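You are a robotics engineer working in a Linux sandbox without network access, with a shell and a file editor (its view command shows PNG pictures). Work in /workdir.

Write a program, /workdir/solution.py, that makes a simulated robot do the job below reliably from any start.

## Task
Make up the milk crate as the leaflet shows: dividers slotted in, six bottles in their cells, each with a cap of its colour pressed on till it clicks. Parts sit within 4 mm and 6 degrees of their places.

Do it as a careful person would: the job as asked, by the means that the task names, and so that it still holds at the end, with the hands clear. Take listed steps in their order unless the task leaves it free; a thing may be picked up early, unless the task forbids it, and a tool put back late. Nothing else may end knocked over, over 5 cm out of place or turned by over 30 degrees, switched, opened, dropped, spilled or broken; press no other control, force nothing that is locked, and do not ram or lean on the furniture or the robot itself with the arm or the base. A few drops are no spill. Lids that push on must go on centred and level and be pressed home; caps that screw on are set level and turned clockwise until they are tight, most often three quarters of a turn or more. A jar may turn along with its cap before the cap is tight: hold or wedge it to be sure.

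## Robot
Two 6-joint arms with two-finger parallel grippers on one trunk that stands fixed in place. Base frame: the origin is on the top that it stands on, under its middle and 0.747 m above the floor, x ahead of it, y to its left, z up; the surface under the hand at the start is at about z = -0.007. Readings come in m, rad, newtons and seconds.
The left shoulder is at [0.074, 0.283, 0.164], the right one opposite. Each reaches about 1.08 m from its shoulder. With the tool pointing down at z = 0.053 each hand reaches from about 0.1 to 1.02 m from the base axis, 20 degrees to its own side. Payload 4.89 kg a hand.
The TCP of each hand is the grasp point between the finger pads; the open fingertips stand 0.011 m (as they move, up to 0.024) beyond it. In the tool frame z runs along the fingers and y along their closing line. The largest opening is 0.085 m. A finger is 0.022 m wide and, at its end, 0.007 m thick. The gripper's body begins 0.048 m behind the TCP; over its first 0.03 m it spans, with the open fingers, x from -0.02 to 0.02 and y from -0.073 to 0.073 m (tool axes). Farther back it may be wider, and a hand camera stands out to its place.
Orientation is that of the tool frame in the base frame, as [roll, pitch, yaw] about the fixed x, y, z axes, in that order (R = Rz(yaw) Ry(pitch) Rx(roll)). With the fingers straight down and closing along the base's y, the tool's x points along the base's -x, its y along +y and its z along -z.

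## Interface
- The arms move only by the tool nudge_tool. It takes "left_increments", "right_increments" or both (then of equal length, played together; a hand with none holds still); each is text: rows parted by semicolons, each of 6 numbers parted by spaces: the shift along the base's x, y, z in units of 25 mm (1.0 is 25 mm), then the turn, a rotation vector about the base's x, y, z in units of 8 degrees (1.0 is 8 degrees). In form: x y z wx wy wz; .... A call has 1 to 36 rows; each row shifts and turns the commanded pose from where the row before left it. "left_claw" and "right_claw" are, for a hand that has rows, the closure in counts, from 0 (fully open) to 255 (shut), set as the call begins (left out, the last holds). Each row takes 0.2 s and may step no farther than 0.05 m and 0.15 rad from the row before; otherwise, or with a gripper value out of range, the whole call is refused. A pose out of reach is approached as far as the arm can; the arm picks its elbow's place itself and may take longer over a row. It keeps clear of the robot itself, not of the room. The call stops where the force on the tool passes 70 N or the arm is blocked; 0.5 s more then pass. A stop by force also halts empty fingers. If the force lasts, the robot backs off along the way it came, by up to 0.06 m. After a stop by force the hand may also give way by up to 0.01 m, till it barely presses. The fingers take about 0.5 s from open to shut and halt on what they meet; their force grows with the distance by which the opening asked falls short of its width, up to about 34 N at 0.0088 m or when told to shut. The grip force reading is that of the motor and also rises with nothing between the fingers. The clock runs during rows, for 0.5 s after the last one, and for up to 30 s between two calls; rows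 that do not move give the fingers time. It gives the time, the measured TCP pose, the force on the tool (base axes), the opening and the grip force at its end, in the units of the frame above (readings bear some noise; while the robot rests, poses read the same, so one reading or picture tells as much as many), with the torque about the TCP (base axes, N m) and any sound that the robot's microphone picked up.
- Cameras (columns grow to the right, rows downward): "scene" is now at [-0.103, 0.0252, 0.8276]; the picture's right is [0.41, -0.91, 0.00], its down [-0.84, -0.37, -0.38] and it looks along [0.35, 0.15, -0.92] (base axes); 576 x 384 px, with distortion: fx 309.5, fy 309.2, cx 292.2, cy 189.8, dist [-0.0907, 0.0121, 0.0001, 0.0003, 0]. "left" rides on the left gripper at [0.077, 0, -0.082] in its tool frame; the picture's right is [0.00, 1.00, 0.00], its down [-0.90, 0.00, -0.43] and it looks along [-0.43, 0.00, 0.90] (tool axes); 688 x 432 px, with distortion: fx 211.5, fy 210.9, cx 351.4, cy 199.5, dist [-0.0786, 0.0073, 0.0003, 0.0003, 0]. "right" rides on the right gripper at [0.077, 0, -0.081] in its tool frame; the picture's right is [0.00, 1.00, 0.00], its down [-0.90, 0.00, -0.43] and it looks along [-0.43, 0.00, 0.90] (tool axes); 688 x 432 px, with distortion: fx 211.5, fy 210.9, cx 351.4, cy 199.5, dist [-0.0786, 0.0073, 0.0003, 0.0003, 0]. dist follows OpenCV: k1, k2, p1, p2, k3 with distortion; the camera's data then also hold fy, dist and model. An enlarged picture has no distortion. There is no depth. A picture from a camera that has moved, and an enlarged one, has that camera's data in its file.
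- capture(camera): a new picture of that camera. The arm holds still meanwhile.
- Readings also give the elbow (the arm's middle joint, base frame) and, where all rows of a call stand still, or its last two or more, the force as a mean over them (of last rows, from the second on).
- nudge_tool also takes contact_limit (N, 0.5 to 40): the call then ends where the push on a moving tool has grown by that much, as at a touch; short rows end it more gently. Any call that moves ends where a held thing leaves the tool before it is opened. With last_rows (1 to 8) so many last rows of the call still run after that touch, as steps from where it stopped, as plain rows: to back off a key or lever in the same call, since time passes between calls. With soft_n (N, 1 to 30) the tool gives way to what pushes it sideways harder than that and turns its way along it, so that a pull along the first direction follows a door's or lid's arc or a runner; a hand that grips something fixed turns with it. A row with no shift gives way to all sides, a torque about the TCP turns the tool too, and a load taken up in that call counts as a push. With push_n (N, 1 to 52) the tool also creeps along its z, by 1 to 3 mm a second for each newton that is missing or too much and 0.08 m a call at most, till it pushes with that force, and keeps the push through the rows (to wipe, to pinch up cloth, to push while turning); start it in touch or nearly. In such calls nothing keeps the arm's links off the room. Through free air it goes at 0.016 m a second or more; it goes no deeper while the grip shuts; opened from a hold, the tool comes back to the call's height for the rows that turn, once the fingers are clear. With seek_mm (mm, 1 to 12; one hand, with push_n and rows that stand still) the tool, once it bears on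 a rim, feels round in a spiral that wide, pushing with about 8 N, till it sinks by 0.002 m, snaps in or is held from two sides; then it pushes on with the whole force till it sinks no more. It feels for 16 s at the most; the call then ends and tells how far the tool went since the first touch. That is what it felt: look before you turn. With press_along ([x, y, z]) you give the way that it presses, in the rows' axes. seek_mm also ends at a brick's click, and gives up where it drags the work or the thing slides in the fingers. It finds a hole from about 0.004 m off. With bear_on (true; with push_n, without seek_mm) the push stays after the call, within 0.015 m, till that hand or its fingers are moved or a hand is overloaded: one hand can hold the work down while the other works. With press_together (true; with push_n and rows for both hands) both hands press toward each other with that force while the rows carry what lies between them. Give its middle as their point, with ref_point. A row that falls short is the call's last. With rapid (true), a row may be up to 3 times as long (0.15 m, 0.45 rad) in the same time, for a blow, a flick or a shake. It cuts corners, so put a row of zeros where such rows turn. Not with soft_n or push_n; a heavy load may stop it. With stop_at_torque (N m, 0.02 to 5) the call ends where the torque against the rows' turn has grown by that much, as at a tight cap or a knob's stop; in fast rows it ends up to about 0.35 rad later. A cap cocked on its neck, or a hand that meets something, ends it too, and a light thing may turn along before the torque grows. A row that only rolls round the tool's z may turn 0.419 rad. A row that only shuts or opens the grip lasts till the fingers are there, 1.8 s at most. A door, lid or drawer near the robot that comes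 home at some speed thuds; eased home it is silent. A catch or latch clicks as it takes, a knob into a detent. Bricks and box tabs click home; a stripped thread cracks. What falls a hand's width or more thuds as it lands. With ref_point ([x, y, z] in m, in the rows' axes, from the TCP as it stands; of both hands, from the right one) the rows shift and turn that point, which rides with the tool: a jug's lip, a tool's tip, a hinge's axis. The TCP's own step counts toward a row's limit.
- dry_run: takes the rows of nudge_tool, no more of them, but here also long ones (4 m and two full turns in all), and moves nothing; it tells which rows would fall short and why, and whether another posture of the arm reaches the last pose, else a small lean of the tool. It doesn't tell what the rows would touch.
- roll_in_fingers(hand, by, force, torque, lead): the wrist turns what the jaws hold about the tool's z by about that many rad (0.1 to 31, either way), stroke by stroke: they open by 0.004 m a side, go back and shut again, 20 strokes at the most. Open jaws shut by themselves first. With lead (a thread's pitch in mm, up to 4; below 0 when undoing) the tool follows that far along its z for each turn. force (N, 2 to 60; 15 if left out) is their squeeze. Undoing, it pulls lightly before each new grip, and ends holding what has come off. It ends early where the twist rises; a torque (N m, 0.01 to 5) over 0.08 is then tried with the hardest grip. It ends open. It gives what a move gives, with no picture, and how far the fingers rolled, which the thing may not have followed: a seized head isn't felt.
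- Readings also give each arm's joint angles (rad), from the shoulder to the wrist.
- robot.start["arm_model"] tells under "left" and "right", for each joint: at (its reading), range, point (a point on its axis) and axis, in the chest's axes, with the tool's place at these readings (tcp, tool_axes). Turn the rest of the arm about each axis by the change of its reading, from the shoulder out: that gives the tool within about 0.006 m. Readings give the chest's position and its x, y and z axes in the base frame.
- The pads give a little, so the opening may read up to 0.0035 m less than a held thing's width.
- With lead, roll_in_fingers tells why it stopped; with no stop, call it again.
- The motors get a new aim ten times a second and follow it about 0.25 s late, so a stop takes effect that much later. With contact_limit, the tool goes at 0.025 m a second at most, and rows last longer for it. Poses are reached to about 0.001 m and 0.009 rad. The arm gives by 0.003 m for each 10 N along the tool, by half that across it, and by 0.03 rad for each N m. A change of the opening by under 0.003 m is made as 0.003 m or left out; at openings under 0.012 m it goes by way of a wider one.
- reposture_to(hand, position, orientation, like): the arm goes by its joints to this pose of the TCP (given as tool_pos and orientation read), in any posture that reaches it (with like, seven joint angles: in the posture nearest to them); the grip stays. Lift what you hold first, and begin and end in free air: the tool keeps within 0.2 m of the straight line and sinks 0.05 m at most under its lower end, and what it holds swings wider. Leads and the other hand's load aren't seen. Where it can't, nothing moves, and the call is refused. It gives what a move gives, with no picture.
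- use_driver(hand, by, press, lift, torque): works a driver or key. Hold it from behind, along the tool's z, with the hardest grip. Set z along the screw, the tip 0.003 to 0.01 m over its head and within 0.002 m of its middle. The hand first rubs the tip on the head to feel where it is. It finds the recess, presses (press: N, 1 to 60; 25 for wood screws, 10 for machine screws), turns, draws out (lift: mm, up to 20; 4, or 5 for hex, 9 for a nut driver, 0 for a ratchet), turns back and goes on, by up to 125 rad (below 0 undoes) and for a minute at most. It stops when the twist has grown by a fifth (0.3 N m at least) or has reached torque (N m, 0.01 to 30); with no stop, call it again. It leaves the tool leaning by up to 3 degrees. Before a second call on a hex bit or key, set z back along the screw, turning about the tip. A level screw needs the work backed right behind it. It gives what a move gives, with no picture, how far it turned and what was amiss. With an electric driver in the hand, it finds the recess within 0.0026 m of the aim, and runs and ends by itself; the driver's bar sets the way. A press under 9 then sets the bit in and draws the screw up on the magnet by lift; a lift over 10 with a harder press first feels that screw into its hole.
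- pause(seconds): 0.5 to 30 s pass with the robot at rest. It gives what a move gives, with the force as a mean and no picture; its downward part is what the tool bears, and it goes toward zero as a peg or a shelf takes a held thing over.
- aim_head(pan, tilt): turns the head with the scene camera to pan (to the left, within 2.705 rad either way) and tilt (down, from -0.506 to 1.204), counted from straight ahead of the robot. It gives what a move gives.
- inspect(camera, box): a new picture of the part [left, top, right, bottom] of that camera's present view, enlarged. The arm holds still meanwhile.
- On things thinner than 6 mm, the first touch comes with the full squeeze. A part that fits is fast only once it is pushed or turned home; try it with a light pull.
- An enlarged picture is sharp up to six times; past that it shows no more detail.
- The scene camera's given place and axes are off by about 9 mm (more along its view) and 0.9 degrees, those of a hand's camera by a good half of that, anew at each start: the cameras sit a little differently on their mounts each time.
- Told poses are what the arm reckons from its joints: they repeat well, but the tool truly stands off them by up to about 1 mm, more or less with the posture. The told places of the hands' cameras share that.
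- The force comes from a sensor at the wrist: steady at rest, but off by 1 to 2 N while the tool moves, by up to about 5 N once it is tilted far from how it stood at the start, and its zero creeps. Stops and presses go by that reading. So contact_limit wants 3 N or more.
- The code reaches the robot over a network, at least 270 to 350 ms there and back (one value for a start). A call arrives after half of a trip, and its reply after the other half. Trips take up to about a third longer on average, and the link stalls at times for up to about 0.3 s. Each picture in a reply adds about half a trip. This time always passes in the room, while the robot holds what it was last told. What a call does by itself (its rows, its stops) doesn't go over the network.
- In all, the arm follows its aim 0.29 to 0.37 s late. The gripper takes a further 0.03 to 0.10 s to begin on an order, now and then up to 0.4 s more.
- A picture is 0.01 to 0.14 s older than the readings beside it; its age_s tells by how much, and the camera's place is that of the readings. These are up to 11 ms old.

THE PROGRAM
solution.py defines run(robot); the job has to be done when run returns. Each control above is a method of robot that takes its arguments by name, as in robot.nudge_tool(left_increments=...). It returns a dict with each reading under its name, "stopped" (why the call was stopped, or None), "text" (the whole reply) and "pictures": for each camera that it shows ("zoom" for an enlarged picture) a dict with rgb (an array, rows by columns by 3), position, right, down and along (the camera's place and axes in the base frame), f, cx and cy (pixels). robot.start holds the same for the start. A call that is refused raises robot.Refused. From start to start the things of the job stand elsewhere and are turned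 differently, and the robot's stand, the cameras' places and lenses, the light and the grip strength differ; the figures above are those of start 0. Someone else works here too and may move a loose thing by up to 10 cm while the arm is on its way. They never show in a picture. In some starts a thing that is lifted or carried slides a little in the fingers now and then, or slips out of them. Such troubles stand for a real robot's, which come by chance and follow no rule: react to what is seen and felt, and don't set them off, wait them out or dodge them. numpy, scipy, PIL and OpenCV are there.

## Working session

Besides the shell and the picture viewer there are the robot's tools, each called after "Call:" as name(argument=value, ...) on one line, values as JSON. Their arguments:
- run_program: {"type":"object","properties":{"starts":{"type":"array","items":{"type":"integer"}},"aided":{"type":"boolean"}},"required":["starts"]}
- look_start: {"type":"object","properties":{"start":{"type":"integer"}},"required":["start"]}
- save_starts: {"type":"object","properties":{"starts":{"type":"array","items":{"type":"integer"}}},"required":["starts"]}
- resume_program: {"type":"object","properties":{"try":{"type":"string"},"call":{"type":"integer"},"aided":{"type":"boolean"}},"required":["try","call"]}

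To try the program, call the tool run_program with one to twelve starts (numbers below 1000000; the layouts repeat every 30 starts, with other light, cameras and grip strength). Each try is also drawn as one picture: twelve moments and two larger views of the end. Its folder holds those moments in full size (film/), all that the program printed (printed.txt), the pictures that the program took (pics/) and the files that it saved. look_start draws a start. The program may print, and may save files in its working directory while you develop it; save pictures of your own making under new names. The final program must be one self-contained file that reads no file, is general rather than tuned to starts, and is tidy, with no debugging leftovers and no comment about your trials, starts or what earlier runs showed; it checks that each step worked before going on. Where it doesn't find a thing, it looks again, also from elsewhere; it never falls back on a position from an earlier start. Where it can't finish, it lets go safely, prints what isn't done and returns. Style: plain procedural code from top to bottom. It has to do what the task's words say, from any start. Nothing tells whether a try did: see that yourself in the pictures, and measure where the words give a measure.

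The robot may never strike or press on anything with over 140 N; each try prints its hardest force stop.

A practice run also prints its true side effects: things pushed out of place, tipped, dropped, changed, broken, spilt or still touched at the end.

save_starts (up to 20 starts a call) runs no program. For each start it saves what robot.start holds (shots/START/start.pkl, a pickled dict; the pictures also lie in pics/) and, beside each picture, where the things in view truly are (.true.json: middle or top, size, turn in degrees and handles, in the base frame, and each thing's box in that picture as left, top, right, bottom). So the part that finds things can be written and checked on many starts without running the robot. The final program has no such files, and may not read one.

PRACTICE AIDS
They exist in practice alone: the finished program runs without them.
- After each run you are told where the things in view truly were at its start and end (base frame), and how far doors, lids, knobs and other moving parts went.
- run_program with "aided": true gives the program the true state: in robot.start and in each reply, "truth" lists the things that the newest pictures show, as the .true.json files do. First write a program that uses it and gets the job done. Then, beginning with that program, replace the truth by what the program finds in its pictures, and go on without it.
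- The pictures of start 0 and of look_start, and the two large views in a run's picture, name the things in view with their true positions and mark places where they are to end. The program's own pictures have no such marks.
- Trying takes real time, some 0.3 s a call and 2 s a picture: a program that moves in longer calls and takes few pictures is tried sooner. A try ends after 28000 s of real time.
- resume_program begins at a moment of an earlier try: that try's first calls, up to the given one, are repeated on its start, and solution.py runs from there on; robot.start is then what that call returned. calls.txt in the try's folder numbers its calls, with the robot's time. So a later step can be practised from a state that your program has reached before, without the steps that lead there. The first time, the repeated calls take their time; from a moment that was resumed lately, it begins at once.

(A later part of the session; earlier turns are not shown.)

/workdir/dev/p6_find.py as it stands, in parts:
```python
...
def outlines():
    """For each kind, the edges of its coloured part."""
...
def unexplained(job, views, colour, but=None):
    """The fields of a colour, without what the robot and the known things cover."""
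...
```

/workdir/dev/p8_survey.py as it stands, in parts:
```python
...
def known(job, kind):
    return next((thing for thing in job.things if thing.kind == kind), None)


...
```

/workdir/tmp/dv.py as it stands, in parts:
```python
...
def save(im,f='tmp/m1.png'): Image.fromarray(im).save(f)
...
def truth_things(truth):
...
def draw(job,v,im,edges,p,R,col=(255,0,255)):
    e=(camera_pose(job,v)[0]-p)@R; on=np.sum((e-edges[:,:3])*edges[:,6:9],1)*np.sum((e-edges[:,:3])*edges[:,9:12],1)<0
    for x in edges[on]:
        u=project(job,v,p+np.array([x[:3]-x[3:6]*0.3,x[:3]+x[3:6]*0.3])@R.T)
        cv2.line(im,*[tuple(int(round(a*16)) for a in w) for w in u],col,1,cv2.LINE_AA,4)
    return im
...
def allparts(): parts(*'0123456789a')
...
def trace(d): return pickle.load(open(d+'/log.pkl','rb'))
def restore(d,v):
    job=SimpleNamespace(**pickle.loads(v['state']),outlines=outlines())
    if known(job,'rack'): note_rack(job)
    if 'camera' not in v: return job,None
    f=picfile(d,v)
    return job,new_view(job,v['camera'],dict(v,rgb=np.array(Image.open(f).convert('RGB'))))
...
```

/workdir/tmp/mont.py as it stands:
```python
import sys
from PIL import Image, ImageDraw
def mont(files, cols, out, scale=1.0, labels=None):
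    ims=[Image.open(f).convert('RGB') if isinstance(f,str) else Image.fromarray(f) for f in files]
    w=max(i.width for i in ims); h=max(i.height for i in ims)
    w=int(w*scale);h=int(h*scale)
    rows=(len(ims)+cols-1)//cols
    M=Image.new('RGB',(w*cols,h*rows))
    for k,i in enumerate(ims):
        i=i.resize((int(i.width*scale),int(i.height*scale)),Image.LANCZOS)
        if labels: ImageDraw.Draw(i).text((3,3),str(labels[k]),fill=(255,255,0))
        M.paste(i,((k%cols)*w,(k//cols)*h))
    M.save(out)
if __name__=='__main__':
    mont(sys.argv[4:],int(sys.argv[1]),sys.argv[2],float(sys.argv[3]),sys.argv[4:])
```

Call:
run_program(starts=[181,182,184,186,192,195,180,183,185,189,190,191], aided=true)

```text
start 181: the program ran to its end; ended at 901 s after 465 calls; force stops 0; side effects: none; picture: runs/027_start181/film.png
truly, at the start (base frame, m): milk crate middle [0.299, -0.011, 0.031], turned -72.0 degrees; long divider middle [0.448, -0.216, 0.043], turned -77.0 degrees; short divider middle [0.36, -0.235, 0.043], turned -77.0 degrees; short divider middle [0.404, -0.225, 0.043], turned -77.0 degrees; whole milk bottle middle [0.034, 0.152, 0.071], turned -130.0 degrees; whole milk bottle middle [0.151, -0.031, 0.071], turned 167.0 degrees; semi-skimmed milk bottle middle [0.203, 0.161, 0.026], turned -127.0 degrees; semi-skimmed milk bottle middle [0.409, 0.237, 0.071], turned -78.0 degrees; skimmed milk bottle middle [0.322, 0.291, 0.026], turned 128.0 degrees; skimmed milk bottle middle [0.433, 0.32, 0.071], turned 14.0 degrees; blue bottle cap middle [0.442, 0.072, 0.005], turned 18.0 degrees; blue bottle cap middle [0.135, 0.117, 0.005], turned 44.0 degrees; green bottle cap middle [0.457, -0.028, 0.005], turned 18.0 degrees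; green bottle cap middle [0.207, -0.24, 0.005], turned 111.0 degrees; red bottle cap middle [0.338, -0.354, 0.005], turned -3.0 degrees; red bottle cap middle [0.179, -0.141, 0.005], turned 54.0 degrees
truly, at the end (base frame, m): milk crate middle [0.299, -0.011, 0.031], turned -72.0 degrees; long divider middle [0.299, -0.01, 0.043], turned -72.0 degrees; short divider middle [0.29, 0.021, 0.043], turned 18.0 degrees; short divider middle [0.309, -0.041, 0.043], turned 18.0 degrees; whole milk bottle middle [0.247, 0.041, 0.079], turned -115.0 degrees; whole milk bottle middle [0.309, 0.06, 0.079], turned 67.0 degrees; semi-skimmed milk bottle middle [0.269, -0.021, 0.079], turned -115.0 degrees; semi-skimmed milk bottle middle [0.329, 0.0, 0.079], turned -116.0 degrees; skimmed milk bottle middle [0.287, -0.083, 0.079], turned 63.0 degrees; skimmed milk bottle middle [0.349, -0.062, 0.079], turned 24.0 degrees; blue bottle cap middle [0.309, 0.06, 0.149], turned 8.0 degrees; blue bottle cap middle [0.247, 0.041, 0.149], turned 32.0 degrees; green bottle cap middle [0.329, 0.0, 0.149], turned 22.0 degrees; green bottle cap middle [0.269, -0.021, 0.149], turned 84.0 degrees; red bottle cap middle [0.287, -0.083, 0.149], turned 16.0 degrees; red bottle cap middle [0.349, -0.062, 0.149], turned 34.0 degrees

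start 182: the program ran to its end; ended at 134 s after 68 calls; force stops 0; side effects: none; picture: runs/027_start182/film.png
truly, at the start (base frame, m): milk crate middle [0.256, -0.138, 0.032], turned -52.0 degrees; long divider middle [0.529, -0.305, 0.044], turned -94.0 degrees; short divider middle [0.44, -0.299, 0.044], turned -94.0 degrees; short divider middle [0.484, -0.302, 0.044], turned -94.0 degrees; whole milk bottle middle [-0.059, 0.251, 0.072], turned -131.0 degrees; whole milk bottle middle [0.102, -0.172, 0.072], turned -162.0 degrees; semi-skimmed milk bottle middle [0.213, 0.22, 0.072], turned 127.0 degrees; semi-skimmed milk bottle middle [0.057, 0.105, 0.072], turned -144.0 degrees; skimmed milk bottle middle [-0.088, -0.046, 0.072], turned 60.0 degrees; skimmed milk bottle middle [0.247, 0.112, 0.072], turned -117.0 degrees; green bottle cap middle [0.404, -0.099, 0.006], turned 45.0 degrees; green bottle cap middle [0.393, -0.46, 0.006], turned 30.0 degrees; red bottle cap middle [0.372, -0.007, 0.006], turned 67.0 degrees; red bottle cap middle [0.314, -0.35, 0.006], turned 129.0 degrees; leaflet middle [0.607, 0.453, 0.131], turned 125.0 degrees; leaflet middle [0.533, 0.037, 0.131], turned -54.0 degrees
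truly, at the end (base frame, m): milk crate middle [0.256, -0.138, 0.032], turned -52.0 degrees; long divider middle [0.529, -0.305, 0.044], turned -94.0 degrees; short divider middle [0.44, -0.299, 0.044], turned -94.0 degrees; short divider middle [0.484, -0.302, 0.044], turned -94.0 degrees; whole milk bottle middle [-0.059, 0.251, 0.072], turned -131.0 degrees; whole milk bottle middle [0.102, -0.172, 0.072], turned -162.0 degrees; semi-skimmed milk bottle middle [0.213, 0.22, 0.072], turned 127.0 degrees; semi-skimmed milk bottle middle [0.057, 0.105, 0.072], turned -144.0 degrees; skimmed milk bottle middle [-0.088, -0.046, 0.072], turned 60.0 degrees; skimmed milk bottle middle [0.247, 0.112, 0.072], turned -117.0 degrees; blue bottle cap middle [0.146, -0.313, 0.006], turned 132.0 degrees; blue bottle cap middle [0.222, -0.389, 0.006], turned -156.0 degrees; green bottle cap middle [0.404, -0.099, 0.006], turned 45.0 degrees; green bottle cap middle [0.393, -0.46, 0.006], turned 30.0 degrees; red bottle cap middle [0.372, -0.007, 0.006], turned 67.0 degrees; red bottle cap middle [0.314, -0.35, 0.006], turned 129.0 degrees

start 184: the program ran to its end; ended at 523 s after 243 calls; force stops 0; side effects: dairy bottle3 is still touched; picture: runs/027_start184/film.png
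truly, at the start (base frame, m): milk crate middle [0.263, 0.161, 0.026], turned -174.0 degrees; long divider middle [0.399, -0.111, 0.038], turned -60.0 degrees; short divider middle [0.32, -0.155, 0.038], turned -60.0 degrees; short divider middle [0.36, -0.133, 0.038], turned -60.0 degrees; whole milk bottle middle [0.427, 0.414, 0.066], turned 95.0 degrees; whole milk bottle middle [0.233, 0.306, 0.066], turned -99.0 degrees; semi-skimmed milk bottle middle [0.078, 0.165, 0.066], turned 24.0 degrees; semi-skimmed milk bottle middle [0.228, 0.438, 0.066], turned 13.0 degrees; skimmed milk bottle middle [-0.179, 0.379, 0.02], turned 107.0 degrees; blue bottle cap middle [0.184, -0.203, 0.0], turned -104.0 degrees; blue bottle cap middle [0.289, 0.036, 0.0], turned 67.0 degrees; green bottle cap middle [0.382, 0.04, 0.0], turned 104.0 degrees; green bottle cap middle [0.27, -0.312, 0.0], turned 148.0 degrees; red bottle cap middle [0.209, -0.049, 0.0], turned -12.0 degrees; red bottle cap middle [0.094, -0.061, 0.0], turned 31.0 degrees; leaflet middle [0.555, 0.106, 0.126], turned -84.0 degrees
truly, at the end (base frame, m): milk crate middle [0.263, 0.162, 0.026], turned -174.0 degrees; long divider middle [0.263, 0.162, 0.038], turned 6.0 degrees; short divider middle [0.231, 0.157, 0.038], turned -84.0 degrees; short divider middle [0.296, 0.165, 0.038], turned -84.0 degrees; whole milk bottle middle [0.427, 0.414, 0.066], turned 95.0 degrees; whole milk bottle middle [0.233, 0.306, 0.066], turned -99.0 degrees; semi-skimmed milk bottle middle [0.078, 0.165, 0.066], turned 24.0 degrees; semi-skimmed milk bottle middle [0.254, 0.191, 0.151], turned 113.0 degrees; skimmed milk bottle middle [0.048, 0.546, 0.066], turned 54.0 degrees; skimmed milk bottle middle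 [-0.179, 0.379, 0.02], turned 107.0 degrees; blue bottle cap middle [0.184, -0.203, 0.0], turned -104.0 degrees; blue bottle cap middle [0.289, 0.036, 0.0], turned 67.0 degrees; green bottle cap middle [0.382, 0.04, 0.0], turned 104.0 degrees; green bottle cap middle [0.27, -0.312, 0.0], turned 148.0 degrees; red bottle cap middle [0.209, -0.049, 0.0], turned -12.0 degrees; red bottle cap middle [0.094, -0.061, 0.0], turned 31.0 degrees

start 186: the program ran to its end; ended at 947 s after 484 calls; force stops 0; side effects: dairy cap4 is still touched; picture: runs/027_start186/film.png
truly, at the start (base frame, m): milk crate middle [0.239, -0.082, 0.023], turned -23.0 degrees; long divider middle [0.482, -0.294, 0.035], turned -79.0 degrees; short divider middle [0.394, -0.312, 0.035], turned -79.0 degrees; short divider middle [0.438, -0.303, 0.035], turned -79.0 degrees; whole milk bottle middle [0.228, 0.309, 0.018], turned 111.0 degrees; whole milk bottle middle [0.414, 0.041, 0.063], turned 42.0 degrees; semi-skimmed milk bottle middle [0.324, 0.209, 0.063], turned -117.0 degrees; semi-skimmed milk bottle middle [0.445, 0.237, 0.063], turned -93.0 degrees; skimmed milk bottle middle [0.118, 0.077, 0.063], turned -75.0 degrees; skimmed milk bottle middle [0.244, 0.088, 0.063], turned -137.0 degrees; blue bottle cap middle [0.304, -0.285, -0.003], turned 50.0 degrees; blue bottle cap middle [0.219, -0.269, -0.003], turned 89.0 degrees; green bottle cap middle [0.148, -0.277, -0.003], turned 17.0 degrees; green bottle cap middle [0.424, -0.121, -0.003], turned 43.0 degrees; red bottle cap middle [0.178, -0.459, -0.003], turned -176.0 degrees; red bottle cap middle [0.32, -0.389, -0.003], turned 80.0 degrees
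truly, at the end (base frame, m): milk crate middle [0.239, -0.083, 0.023], turned -23.0 degrees; long divider middle [0.24, -0.083, 0.035], turned -23.0 degrees; short divider middle [0.21, -0.071, 0.035], turned -114.0 degrees; short divider middle [0.269, -0.096, 0.035], turned -113.0 degrees; whole milk bottle middle [0.166, -0.088, 0.071], turned 133.0 degrees; whole milk bottle middle [0.192, -0.03, 0.071], turned 40.0 degrees; semi-skimmed milk bottle middle [0.227, -0.112, 0.071], turned -160.0 degrees; semi-skimmed milk bottle middle [0.251, -0.054, 0.071], turned 150.0 degrees; skimmed milk bottle middle [0.311, -0.08, 0.071], turned 170.0 degrees; skimmed milk bottle middle [0.285, -0.138, 0.071], turned -141.0 degrees; blue bottle cap middle [0.166, -0.088, 0.14], turned 27.0 degrees; blue bottle cap middle [0.192, -0.03, 0.14], turned 96.0 degrees; green bottle cap middle [0.102, -0.311, -0.003], turned 14.0 degrees; green bottle cap middle [0.251, -0.054, 0.14], turned 34.0 degrees; red bottle cap middle [0.162, -0.462, 0.081], turned -178.0 degrees; red bottle cap middle [0.311, -0.08, 0.14], turned 128.0 degrees

start 192: the program ran to its end; ended at 795 s after 409 calls; force stops 0; side effects: none; picture: runs/027_start192/film.png
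truly, at the start (base frame, m): milk crate middle [0.305, -0.029, 0.032], turned -88.0 degrees; long divider middle [0.478, -0.295, 0.044], turned -87.0 degrees; short divider middle [0.388, -0.3, 0.044], turned -87.0 degrees; short divider middle [0.433, -0.298, 0.044], turned -87.0 degrees; whole milk bottle middle [0.456, 0.248, 0.072], turned -88.0 degrees; whole milk bottle middle [0.163, 0.185, 0.072], turned 125.0 degrees; semi-skimmed milk bottle middle [0.197, 0.341, 0.072], turned 15.0 degrees; semi-skimmed milk bottle middle [0.332, 0.319, 0.072], turned 65.0 degrees; skimmed milk bottle middle [0.178, -0.054, 0.072], turned -113.0 degrees; skimmed milk bottle middle [0.359, 0.218, 0.072], turned -46.0 degrees; blue bottle cap middle [0.422, 0.116, 0.006], turned 0.0 degrees; blue bottle cap middle [0.37, -0.172, 0.006], turned -174.0 degrees; green bottle cap middle [0.496, -0.439, 0.006], turned 55.0 degrees; green bottle cap middle [0.235, -0.272, 0.006], turned -32.0 degrees; red bottle cap middle [0.114, 0.044, 0.006], turned -131.0 degrees; red bottle cap middle [0.34, -0.449, 0.006], turned -18.0 degrees
truly, at the end (base frame, m): milk crate middle [0.304, -0.029, 0.032], turned -88.0 degrees; long divider middle [0.304, -0.03, 0.044], turned -88.0 degrees; short divider middle [0.303, 0.002, 0.044], turned 2.0 degrees; short divider middle [0.305, -0.062, 0.044], turned 3.0 degrees; whole milk bottle middle [0.268, 0.033, 0.08], turned -82.0 degrees; whole milk bottle middle [0.334, 0.035, 0.08], turned 85.0 degrees; semi-skimmed milk bottle middle [0.338, -0.03, 0.08], turned -102.0 degrees; semi-skimmed milk bottle middle [0.273, -0.031, 0.08], turned 10.0 degrees; skimmed milk bottle middle [0.339, -0.093, 0.08], turned -130.0 degrees;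 skimmed milk bottle middle [0.275, -0.096, 0.08], turned -53.0 degrees; blue bottle cap middle [0.334, 0.035, 0.149], turned -27.0 degrees; blue bottle cap middle [0.268, 0.033, 0.149], turned -162.0 degrees; green bottle cap middle [0.273, -0.031, 0.149], turned 161.0 degrees; green bottle cap middle [0.338, -0.03, 0.149], turned -14.0 degrees; red bottle cap middle [0.275, -0.096, 0.149], turned 139.0 degrees; red bottle cap middle [0.339, -0.093, 0.149], turned 55.0 degrees

start 195: the program ran to its end; ended at 517 s after 250 calls; force stops 0; side effects: dairy bottle1 is still touched; picture: runs/027_start195/film.png
truly, at the start (base frame, m): milk crate middle [0.328, 0.096, 0.031], turned -48.0 degrees; long divider middle [0.461, -0.131, 0.043], turned -76.0 degrees; short divider middle [0.374, -0.153, 0.043], turned -76.0 degrees; short divider middle [0.418, -0.142, 0.043], turned -76.0 degrees; whole milk bottle middle [0.147, 0.094, 0.071], turned -52.0 degrees; whole milk bottle middle [0.327, 0.326, 0.071], turned -167.0 degrees; semi-skimmed milk bottle middle [0.211, 0.439, 0.071], turned 133.0 degrees; semi-skimmed milk bottle middle [0.189, 0.331, 0.071], turned -12.0 degrees; skimmed milk bottle middle [-0.107, 0.15, 0.025], turned 120.0 degrees; skimmed milk bottle middle [0.309, 0.443, 0.071], turned -114.0 degrees; blue bottle cap middle [0.285, -0.102, 0.005], turned 62.0 degrees; blue bottle cap middle [0.216, -0.223, 0.005], turned -137.0 degrees; green bottle cap middle [0.312, -0.221, 0.005], turned -66.0 degrees; green bottle cap middle [0.125, -0.147, 0.005], turned -126.0 degrees; red bottle cap middle [0.109, -0.028, 0.005], turned 11.0 degrees; red bottle cap middle [0.333, -0.317, 0.005], turned -137.0 degrees
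truly, at the end (base frame, m): milk crate middle [0.328, 0.096, 0.031], turned -48.0 degrees; long divider middle [0.328, 0.095, 0.043], turned -48.0 degrees; short divider middle [0.306, 0.119, 0.043], turned 42.0 degrees; short divider middle [0.35, 0.071, 0.043], turned -138.0 degrees; whole milk bottle middle [0.308, 0.165, 0.079], turned -73.0 degrees; whole milk bottle middle [0.26, 0.119, 0.132], turned -169.0 degrees; semi-skimmed milk bottle middle [0.303, 0.073, 0.079], turned -9.0 degrees; semi-skimmed milk bottle middle [0.351, 0.117, 0.079], turned -119.0 degrees; skimmed milk bottle middle [-0.107, 0.15, 0.025], turned 120.0 degrees; skimmed milk bottle middle [0.393, 0.068, 0.079], turned -117.0 degrees; blue bottle cap middle [0.285, -0.102, 0.005], turned 62.0 degrees; blue bottle cap middle [0.216, -0.223, 0.005], turned -137.0 degrees; green bottle cap middle [0.312, -0.221, 0.005], turned -66.0 degrees; green bottle cap middle [0.125, -0.147, 0.005], turned -126.0 degrees; red bottle cap middle [0.109, -0.028, 0.005], turned 11.0 degrees; red bottle cap middle [0.333, -0.317, 0.005], turned -137.0 degrees

start 180: the program ran to its end; ended at 857 s after 424 calls; force stops 0; side effects: none; picture: runs/027_start180/film.png
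truly, at the start (base frame, m): milk crate middle [0.395, 0.071, 0.03], turned -86.0 degrees; long divider middle [0.49, -0.156, 0.042], turned -92.0 degrees; short divider middle [0.4, -0.153, 0.042], turned -92.0 degrees; short divider middle [0.445, -0.154, 0.042], turned -92.0 degrees; whole milk bottle middle [0.401, 0.381, 0.07], turned -32.0 degrees; whole milk bottle middle [0.234, -0.042, 0.07], turned -14.0 degrees; semi-skimmed milk bottle middle [0.411, 0.273, 0.07], turned -160.0 degrees; semi-skimmed milk bottle middle [0.167, 0.491, 0.07], turned 83.0 degrees; skimmed milk bottle middle [0.355, 0.501, 0.07], turned 163.0 degrees; blue bottle cap middle [0.174, 0.195, 0.004], turned -27.0 degrees; blue bottle cap middle [0.256, 0.158, 0.004], turned -173.0 degrees; green bottle cap middle [0.436, -0.279, 0.004], turned -30.0 degrees; green bottle cap middle [0.135, -0.122, 0.004], turned 75.0 degrees; red bottle cap middle [0.232, -0.181, 0.004], turned -94.0 degrees; red bottle cap middle [0.319, -0.243, 0.004], turned 157.0 degrees; leaflet middle [0.652, 0.027, 0.13], turned -87.0 degrees
truly, at the end (base frame, m): milk crate middle [0.396, 0.071, 0.03], turned -86.0 degrees; long divider middle [0.396, 0.072, 0.042], turned -87.0 degrees; short divider middle [0.394, 0.103, 0.042], turned 4.0 degrees; short divider middle [0.398, 0.039, 0.042], turned 4.0 degrees; whole milk bottle middle [0.361, 0.135, 0.078], turned -42.0 degrees; whole milk bottle middle [0.424, 0.138, 0.078], turned -30.0 degrees; semi-skimmed milk bottle middle [0.365, 0.068, 0.078], turned -171.0 degrees; semi-skimmed milk bottle middle [0.43, 0.072, 0.078], turned -170.0 degrees; skimmed milk bottle middle [0.368, 0.005, 0.078], turned 92.0 degrees; skimmed milk bottle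 middle [0.433, 0.009, 0.078], turned 64.0 degrees; blue bottle cap middle [0.361, 0.135, 0.147], turned -88.0 degrees; blue bottle cap middle [0.424, 0.138, 0.147], turned -152.0 degrees; green bottle cap middle [0.365, 0.068, 0.147], turned 6.0 degrees; green bottle cap middle [0.43, 0.072, 0.147], turned 110.0 degrees; red bottle cap middle [0.433, 0.009, 0.147], turned -66.0 degrees; red bottle cap middle [0.368, 0.005, 0.147], turned 132.0 degrees

start 183: the program ran to its end; ended at 775 s after 406 calls; force stops 0; side effects: none; picture: runs/027_start183/film.png
truly, at the start (base frame, m): milk crate middle [0.248, 0.038, 0.024], turned 93.0 degrees; long divider middle [0.436, -0.188, 0.036], turned -75.0 degrees; short divider middle [0.349, -0.211, 0.036], turned -75.0 degrees; short divider middle [0.393, -0.2, 0.036], turned -75.0 degrees; whole milk bottle middle [0.267, 0.367, 0.064], turned 8.0 degrees; whole milk bottle middle [0.409, 0.091, 0.064], turned -154.0 degrees; semi-skimmed milk bottle middle [0.064, 0.15, 0.064], turned 166.0 degrees; semi-skimmed milk bottle middle [0.428, 0.401, 0.064], turned 113.0 degrees; skimmed milk bottle middle [0.282, 0.242, 0.064], turned -44.0 degrees; skimmed milk bottle middle [0.378, 0.279, 0.064], turned -129.0 degrees; blue bottle cap middle [0.27, -0.227, -0.002], turned -40.0 degrees; blue bottle cap middle [0.309, -0.417, -0.002], turned -159.0 degrees; green bottle cap middle [0.167, -0.236, -0.002], turned 2.0 degrees; green bottle cap middle [0.316, -0.338, -0.002], turned 85.0 degrees; red bottle cap middle [0.457, -0.055, -0.002], turned -174.0 degrees; red bottle cap middle [0.163, -0.139, -0.002], turned 97.0 degrees
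truly, at the end (base frame, m): milk crate middle [0.249, 0.038, 0.024], turned 93.0 degrees; long divider middle [0.249, 0.038, 0.036], turned -87.0 degrees; short divider middle [0.248, 0.07, 0.036], turned 3.0 degrees; short divider middle [0.251, 0.006, 0.036], turned 3.0 degrees; whole milk bottle middle [0.276, 0.103, 0.072], turned -20.0 degrees; whole milk bottle middle [0.212, 0.1, 0.072], turned -165.0 degrees; semi-skimmed milk bottle middle [0.279, 0.039, 0.072], turned 169.0 degrees; semi-skimmed milk bottle middle [0.215, 0.037, 0.072], turned 38.0 degrees; skimmed milk bottle middle [0.284, -0.026, 0.072], turned -74.0 degrees; skimmed milk bottle middle [0.218, -0.029, 0.072], turned -173.0 degrees; blue bottle cap middle [0.276, 0.103, 0.141], turned -24.0 degrees; blue bottle cap middle [0.212, 0.1, 0.141], turned -114.0 degrees; green bottle cap middle [0.279, 0.039, 0.141], turned 20.0 degrees; green bottle cap middle [0.215, 0.037, 0.141], turned 150.0 degrees; red bottle cap middle [0.218, -0.029, 0.141], turned -167.0 degrees; red bottle cap middle [0.284, -0.026, 0.141], turned 114.0 degrees

start 185: the program ran to its end; ended at 822 s after 419 calls; force stops 0; side effects: none; picture: runs/027_start185/film.png
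truly, at the start (base frame, m): milk crate middle [0.325, -0.039, 0.029], turned -83.0 degrees; long divider middle [0.525, -0.21, 0.041], turned -80.0 degrees; short divider middle [0.436, -0.226, 0.041], turned -80.0 degrees; short divider middle [0.481, -0.218, 0.041], turned -80.0 degrees; whole milk bottle middle [0.238, 0.164, 0.069], turned 153.0 degrees; whole milk bottle middle [0.126, 0.145, 0.069], turned -66.0 degrees; semi-skimmed milk bottle middle [0.235, 0.371, 0.069], turned -133.0 degrees; semi-skimmed milk bottle middle [0.431, 0.147, 0.069], turned 112.0 degrees; skimmed milk bottle middle [0.148, 0.016, 0.069], turned 37.0 degrees; skimmed milk bottle middle [0.174, 0.252, 0.069], turned -98.0 degrees; blue bottle cap middle [0.312, -0.288, 0.003], turned -86.0 degrees; blue bottle cap middle [0.293, -0.222, 0.003], turned -178.0 degrees; green bottle cap middle [0.356, -0.197, 0.003], turned -67.0 degrees; green bottle cap middle [0.463, -0.38, 0.003], turned 92.0 degrees; red bottle cap middle [0.142, -0.082, 0.003], turned -43.0 degrees; red bottle cap middle [0.102, -0.257, 0.003], turned -110.0 degrees
truly, at the end (base frame, m): milk crate middle [0.325, -0.039, 0.029], turned -83.0 degrees; long divider middle [0.325, -0.039, 0.041], turned -83.0 degrees; short divider middle [0.321, -0.007, 0.041], turned 7.0 degrees; short divider middle [0.329, -0.071, 0.041], turned 7.0 degrees; whole milk bottle middle [0.349, 0.028, 0.077], turned 127.0 degrees; whole milk bottle middle [0.285, 0.02, 0.077], turned -108.0 degrees; semi-skimmed milk bottle middle [0.357, -0.037, 0.077], turned 111.0 degrees; semi-skimmed milk bottle middle [0.292, -0.045, 0.077], turned 112.0 degrees; skimmed milk bottle middle [0.301, -0.108, 0.077], turned 14.0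 degrees; skimmed milk bottle middle [0.365, -0.1, 0.077], turned -126.0 degrees; blue bottle cap middle [0.285, 0.02, 0.146], turned -38.0 degrees; blue bottle cap middle [0.349, 0.028, 0.146], turned -144.0 degrees; green bottle cap middle [0.292, -0.045, 0.146], turned -90.0 degrees; green bottle cap middle [0.357, -0.037, 0.146], turned 174.0 degrees; red bottle cap middle [0.365, -0.1, 0.146], turned -82.0 degrees; red bottle cap middle [0.301, -0.108, 0.146], turned -89.0 degrees

start 189: the program ran to its end; ended at 823 s after 407 calls; force stops 0; side effects: none; picture: runs/027_start189/film.png
truly, at the start (base frame, m): milk crate middle [0.188, -0.066, 0.03], turned -77.0 degrees; long divider middle [0.487, -0.317, 0.042], turned -86.0 degrees; short divider middle [0.397, -0.324, 0.042], turned -86.0 degrees; short divider middle [0.442, -0.321, 0.042], turned -86.0 degrees; whole milk bottle middle [0.351, 0.265, 0.07], turned -79.0 degrees; whole milk bottle middle [0.434, 0.024, 0.07], turned -65.0 degrees; semi-skimmed milk bottle middle [0.178, 0.332, 0.07], turned -101.0 degrees; semi-skimmed milk bottle middle [0.114, 0.115, 0.07], turned -159.0 degrees; skimmed milk bottle middle [0.463, 0.286, 0.07], turned 125.0 degrees; skimmed milk bottle middle [0.387, 0.143, 0.07], turned -26.0 degrees; blue bottle cap middle [0.596, -0.252, 0.004], turned -96.0 degrees; blue bottle cap middle [0.349, -0.197, 0.004], turned 93.0 degrees; green bottle cap middle [0.281, -0.414, 0.004], turned -54.0 degrees; green bottle cap middle [0.161, -0.265, 0.004], turned 163.0 degrees; red bottle cap middle [0.326, 0.006, 0.004], turned 107.0 degrees; red bottle cap middle [0.267, -0.229, 0.004], turned 151.0 degrees
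truly, at the end (base frame, m): milk crate middle [0.189, -0.066, 0.03], turned -77.0 degrees; long divider middle [0.189, -0.066, 0.042], turned -77.0 degrees; short divider middle [0.182, -0.034, 0.042], turned 13.0 degrees; short divider middle [0.196, -0.096, 0.042], turned 13.0 degrees; whole milk bottle middle [0.143, -0.01, 0.078], turned -80.0 degrees; whole milk bottle middle [0.205, 0.005, 0.078], turned -52.0 degrees; semi-skimmed milk bottle middle [0.219, -0.059, 0.078], turned 164.0 degrees; semi-skimmed milk bottle middle [0.156, -0.075, 0.078], turned 173.0 degrees; skimmed milk bottle middle [0.171, -0.136, 0.078], turned 140.0 degrees; skimmed milk bottle middle [0.234, -0.122, 0.078], turned -27.0 degrees; blue bottle cap middle [0.143, -0.01, 0.147], turned -81.0 degrees; blue bottle cap middle [0.205, 0.005, 0.147], turned 111.0 degrees; green bottle cap middle [0.156, -0.075, 0.147], turned -56.0 degrees; green bottle cap middle [0.219, -0.059, 0.147], turned 175.0 degrees; red bottle cap middle [0.234, -0.122, 0.147], turned 92.0 degrees; red bottle cap middle [0.171, -0.136, 0.147], turned 141.0 degrees

start 190: the program ran to its end; ended at 794 s after 410 calls; force stops 0; side effects: none; picture: runs/027_start190/film.png
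truly, at the start (base frame, m): milk crate middle [0.367, 0.088, 0.027], turned 39.0 degrees; long divider middle [0.449, -0.186, 0.039], turned -94.0 degrees; short divider middle [0.359, -0.18, 0.039], turned -94.0 degrees; short divider middle [0.404, -0.183, 0.039], turned -94.0 degrees; whole milk bottle middle [0.248, 0.417, 0.067], turned -20.0 degrees; whole milk bottle middle [0.166, 0.131, 0.067], turned 25.0 degrees; semi-skimmed milk bottle middle [0.305, 0.277, 0.067], turned 63.0 degrees; semi-skimmed milk bottle middle [0.447, 0.537, 0.067], turned 25.0 degrees; skimmed milk bottle middle [0.334, 0.369, 0.067], turned 77.0 degrees; skimmed milk bottle middle [0.512, 0.345, 0.067], turned -60.0 degrees; blue bottle cap middle [0.203, -0.312, 0.001], turned 1.0 degrees; blue bottle cap middle [0.073, 0.082, 0.001], turned -148.0 degrees; green bottle cap middle [0.162, -0.155, 0.001], turned 21.0 degrees; green bottle cap middle [0.077, -0.214, 0.001], turned -26.0 degrees; red bottle cap middle [0.246, -0.237, 0.001], turned -34.0 degrees; red bottle cap middle [0.181, -0.053, 0.001], turned -48.0 degrees
truly, at the end (base frame, m): milk crate middle [0.368, 0.088, 0.027], turned 39.0 degrees; long divider middle [0.368, 0.088, 0.039], turned -141.0 degrees; short divider middle [0.394, 0.108, 0.039], turned -51.0 degrees; short divider middle [0.343, 0.069, 0.039], turned -51.0 degrees; whole milk bottle middle [0.439, 0.103, 0.075], turned -135.0 degrees; whole milk bottle middle [0.397, 0.153, 0.075], turned 27.0 degrees; semi-skimmed milk bottle middle [0.388, 0.062, 0.075], turned 50.0 degrees; semi-skimmed milk bottle middle [0.348, 0.114, 0.075], turned -43.0 degrees; skimmed milk bottle middle [0.296, 0.074, 0.075], turned 31.0 degrees;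 skimmed milk bottle middle [0.337, 0.024, 0.075], turned -122.0 degrees; blue bottle cap middle [0.439, 0.103, 0.145], turned 41.0 degrees; blue bottle cap middle [0.397, 0.153, 0.145], turned -31.0 degrees; green bottle cap middle [0.388, 0.062, 0.145], turned 61.0 degrees; green bottle cap middle [0.348, 0.114, 0.145], turned 10.0 degrees; red bottle cap middle [0.296, 0.074, 0.145], turned -27.0 degrees; red bottle cap middle [0.337, 0.024, 0.145], turned -55.0 degrees

start 191: the program ran to its end; ended at 391 s after 194 calls; force stops 0; side effects: dairy bottle0 is still touched; picture: runs/027_start191/film.png
truly, at the start (base frame, m): milk crate middle [0.319, -0.023, 0.026], turned -69.0 degrees; long divider middle [0.434, -0.265, 0.038], turned -104.0 degrees; short divider middle [0.347, -0.243, 0.038], turned -104.0 degrees; short divider middle [0.39, -0.254, 0.038], turned -104.0 degrees; whole milk bottle middle [0.421, 0.173, 0.066], turned -111.0 degrees; whole milk bottle middle [0.438, 0.284, 0.066], turned 174.0 degrees; semi-skimmed milk bottle middle [0.248, 0.189, 0.066], turned -54.0 degrees; semi-skimmed milk bottle middle [0.215, 0.315, 0.066], turned -27.0 degrees; skimmed milk bottle middle [0.1, 0.035, 0.066], turned 111.0 degrees; skimmed milk bottle middle [0.051, 0.119, 0.066], turned 64.0 degrees; blue bottle cap middle [0.167, -0.063, 0.0], turned 36.0 degrees; blue bottle cap middle [0.471, -0.099, 0.0], turned -115.0 degrees; green bottle cap middle [0.229, -0.196, 0.0], turned 132.0 degrees; green bottle cap middle [0.268, -0.298, 0.0], turned 115.0 degrees; red bottle cap middle [0.303, -0.442, 0.0], turned 57.0 degrees; red bottle cap middle [0.459, 0.012, 0.0], turned 80.0 degrees
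truly, at the end (base frame, m): milk crate middle [0.319, -0.023, 0.026], turned -69.0 degrees; long divider middle [0.319, -0.024, 0.038], turned -68.0 degrees; short divider middle [0.307, 0.006, 0.038], turned 22.0 degrees; short divider middle [0.33, -0.054, 0.038], turned -158.0 degrees; whole milk bottle middle [0.323, 0.049, 0.127], turned -133.0 degrees; whole milk bottle middle [0.438, 0.284, 0.066], turned 174.0 degrees; semi-skimmed milk bottle middle [0.248, 0.189, 0.066], turned -54.0 degrees; semi-skimmed milk bottle middle [0.346, -0.011, 0.074], turned 41.0 degrees; skimmed milk bottle middle [0.1, 0.035, 0.066], turned 111.0 degrees; skimmed milk bottle middle [0.051, 0.119, 0.066], turned 64.0 degrees; blue bottle cap middle [0.167, -0.063, 0.0], turned 36.0 degrees; blue bottle cap middle [0.471, -0.099, 0.0], turned -115.0 degrees; green bottle cap middle [0.229, -0.196, 0.0], turned 132.0 degrees; green bottle cap middle [0.268, -0.298, 0.0], turned 115.0 degrees; red bottle cap middle [0.303, -0.442, 0.0], turned 57.0 degrees; red bottle cap middle [0.459, 0.012, 0.0], turned 80.0 degrees
```

```bash
cd /workdir && ls runs/027_start181 && for s in 180 181 183 185 189 190 192 182; do echo == $s; grep '!\|Not done\|end cpu' runs/027_start$s/printed.txt | grep -v 'left the tool' | cut -c1-170; done
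```

```text
calls.txt
film
film.png
log.pkl
pics
printed.txt
solution.py
== 180
 278.5 #130    !FAILED take [0.0585, 0.006]
 549.5 #264    !FAILED take [0.066, 0.0483]
 553.5 #266      !MOVED red cap [ 0.232 -0.181  0.005] [ 0.32  -0.19   0.005]  err 1.6 -0.6 1.0
 553.5 #266    !FAILED take [0.066, 0.0483]
 857.1 #424  end cpu 74
== 181
 499.4 #245     !FAILED lower [0.0348, 0.048]
 560.6 #277    !measure transfer green bottle 0.15 by 0.0 err -0.8 -0.9 -0.8
 760.5 #386     !measure put blue bottle 0.17 by 0.0 err -0.5 0.1 -1.0
 760.5 #386     !SEARCH []
 900.6 #465  end cpu 73
== 183
 774.6 #406  end cpu 66
== 185
 615.2 #311    !FAILED take [0.0852, 0.0664]
 617.9 #313      !MOVED green cap [ 0.463 -0.38   0.004] [ 0.38  -0.364  0.004]  err 0.2 -0.2 1.0
 617.9 #313    !FAILED take [0.0852, 0.0664]
 821.4 #419  end cpu 68
== 189
 823.0 #407  end cpu 74
== 190
 793.8 #410  end cpu 67
== 192
 795.3 #409  end cpu 66
== 182
  22.6 #16   !measure survey rack 0.12 by 0.0 
  22.6 #16  !FAILED advance [0.0853, 0.0853]
  22.6 #16  !SEARCH []
  72.1 #29  !FAILED advance [0.0853, 0.0853]
  72.1 #29  !SEARCH []
  92.6 #42  !FAILED advance [0.0853, 0.0853]
  92.6 #42  !SEARCH []
 113.1 #55  !FAILED advance [0.0853, 0.0853]
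 113.1 #55  !SEARCH []
Not done: wood long divider, wood short divider, wood short divider, blue bottle, green bottle, red bottle, blue bottle, green bottle, red bottle, blue cap, blue cap, gre
 133.8 #68  end cpu 36
```

```bash
cd /workdir && for s in 191 195; do echo == $s; grep -v '^$' runs/027_start$s/printed.txt | tac | sed '/---/q' | tac | sed 's/  */ /g' | cut -c1-120 | head -40; done
```

```text
== 191
 301.8 #146 --- blue bottle left tilt 0 [ 0.42 0.173 -0.006] -> [-0.064 0.032 0.008] cpu 46
 305.5 #148 measure close_in blue bottle 0.37 by 2.0 err -0.9 -0.4 -1.3
 307.3 #150 measure close_in blue bottle 0.37 by 0.2 err -1.0 -0.2 -1.3
 320.0 #157 hold bottle 0.46 by [-0.6 -0. 0.2] 0.0 err -1.0 -0.4 -1.0
 320.0 #157 measure put crate 0.35 by 1.4 err 1.4 -3.0 -1.2 yaw -0.3
 331.6 #162 touch lower 53.1
 331.6 #162 !FAILED lower [0.036, 0.0061]
 334.8 #165 hold bottle 0.48 by [0. 0. 0.1] -0.0 err -1.3 0.1 -1.0
 334.8 #165 measure put crate 0.34 by 0.4 err 1.3 -3.3 -1.3 yaw -0.6
 346.5 #170 touch lower 52.9
 346.5 #170 !FAILED lower [0.036, 0.0061]
 349.6 #173 hold bottle 0.47 by [0.1 0. 0.2] 0.0 err -0.7 -0.2 -0.6
 349.6 #173 measure put crate 0.34 by 0.9 err 0.7 -2.7 -1.3 yaw -0.3
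 361.4 #178 touch lower 52.6
 361.4 #178 !FAILED lower [0.036, 0.0061]
 364.6 #181 hold bottle 0.48 by [-0.3 0. 0.1] 0.0 err -1.3 0.4 -0.6
 364.6 #181 measure put crate 0.34 by 0.5 err 1.1 -2.7 -1.3 yaw 0.0
 376.2 #186 touch lower 52.7
 376.2 #186 !FAILED lower [0.036, 0.0061]
 379.4 #189 hold bottle 0.47 by [-0.1 0. 0.1] 0.0 err -1.9 0.3 -0.8
 379.4 #189 measure put crate 0.35 by 0.3 err 1.4 -2.9 -1.3 yaw 0.0
 391.1 #194 touch lower 52.6
 391.1 #194 !FAILED lower [0.036, 0.0061]
 391.1 #194 !CAPPED
 391.1 #194 end cpu 47
== 195
 456.7 #218 --- blue bottle right tilt 0 [ 0.327 0.327 -0.002] -> [-0.064 -0.032 0.008] cpu 57
 459.9 #220 measure close_in blue bottle 0.71 by 0.3 err 0.5 0.3 -0.1
 461.8 #222 measure close_in blue bottle 0.71 by 0.1 err 0.5 0.2 -0.1
 475.1 #229 hold bottle 0.66 by [ 0. 0. -0.1] 0.0 err 0.4 0.6 -0.9
 475.1 #229 measure put crate 0.33 by 0.9 err -0.4 -2.2 -0.1 yaw 0.6
 486.7 #234 touch lower 53.2
 486.7 #234 !FAILED lower [0.058, 0.036]
 489.9 #237 hold bottle 0.68 by [ 0.1 -0. -0.2] -0.0 err 0.7 0.4 -1.5
 489.9 #237 measure put crate 0.35 by 0.3 err -0.2 -2.1 -0.1 yaw 0.8
 501.6 #242 touch lower 53.5
 501.6 #242 !FAILED lower [0.058, 0.036]
 504.8 #245 hold bottle 0.67 by [0.3 0. 0.1] 0.0 err 0.8 0.2 -1.8
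 504.8 #245 measure put crate 0.34 by 0.1 err -0.3 -2.2 -0.1 yaw 0.9
 516.4 #250 touch lower 54.0
 516.4 #250 !FAILED lower [0.058, 0.036]
 516.4 #250 !CAPPED
 516.4 #250 end cpu 58
```

```bash
cd /workdir && cat >> tmp/dv.py <<'E'
def picfile(d,v): return [f for f in sorted(glob.glob(d+'/pics/*.png')) if not os.path.basename(f).startswith('000')][v['k']]
E
ls runs/027_start191/pics/*.png | wc -l; ls runs/027_start191/pics/*.png | head -5; cat > tmp/a2.py <<'E'
import sys; sys.path.insert(0,'tmp')
import dv; dv.allparts(); from dv import *
ims=[]
for d,n in (('runs/027_start191',157),('runs/027_start195',229),('runs/027_start191',146),('runs/027_start195',218)):
    L=[v for v in trace(d) if 'camera' in v]; print(len(L))
    v=[v for v in L if v['n']==n][0]
    job,view=restore(d,v); c=known(job,'crate')
    t=[t for t in truth_things(v['truth']) if t.kind=='crate'][0]
    im=view.rgb.copy(); u=unexplained(job,[view],'wood',c)[0]; im[np.isnan(u)]=im[np.isnan(u)]*0.7+[0,0,60]
    im=cv2.resize(im,None,fx=2,fy=2); view.focal=view.focal*2; view.middle=view.middle*2+.5
    draw(job,view,im,job.outlines['crate'],t.position,t.axes,(0,255,0))
    ims.append(im[150:750,300:1100])
save(np.vstack([np.hstack(ims[:2]),np.hstack(ims[2:])]))
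E
python tmp/a2.py
```

```text
54
runs/027_start191/pics/000_left.png
runs/027_start191/pics/000_right.png
runs/027_start191/pics/000_scene.png
runs/027_start191/pics/007_scene.png
runs/027_start191/pics/008_left.png
51
63
51
63
```

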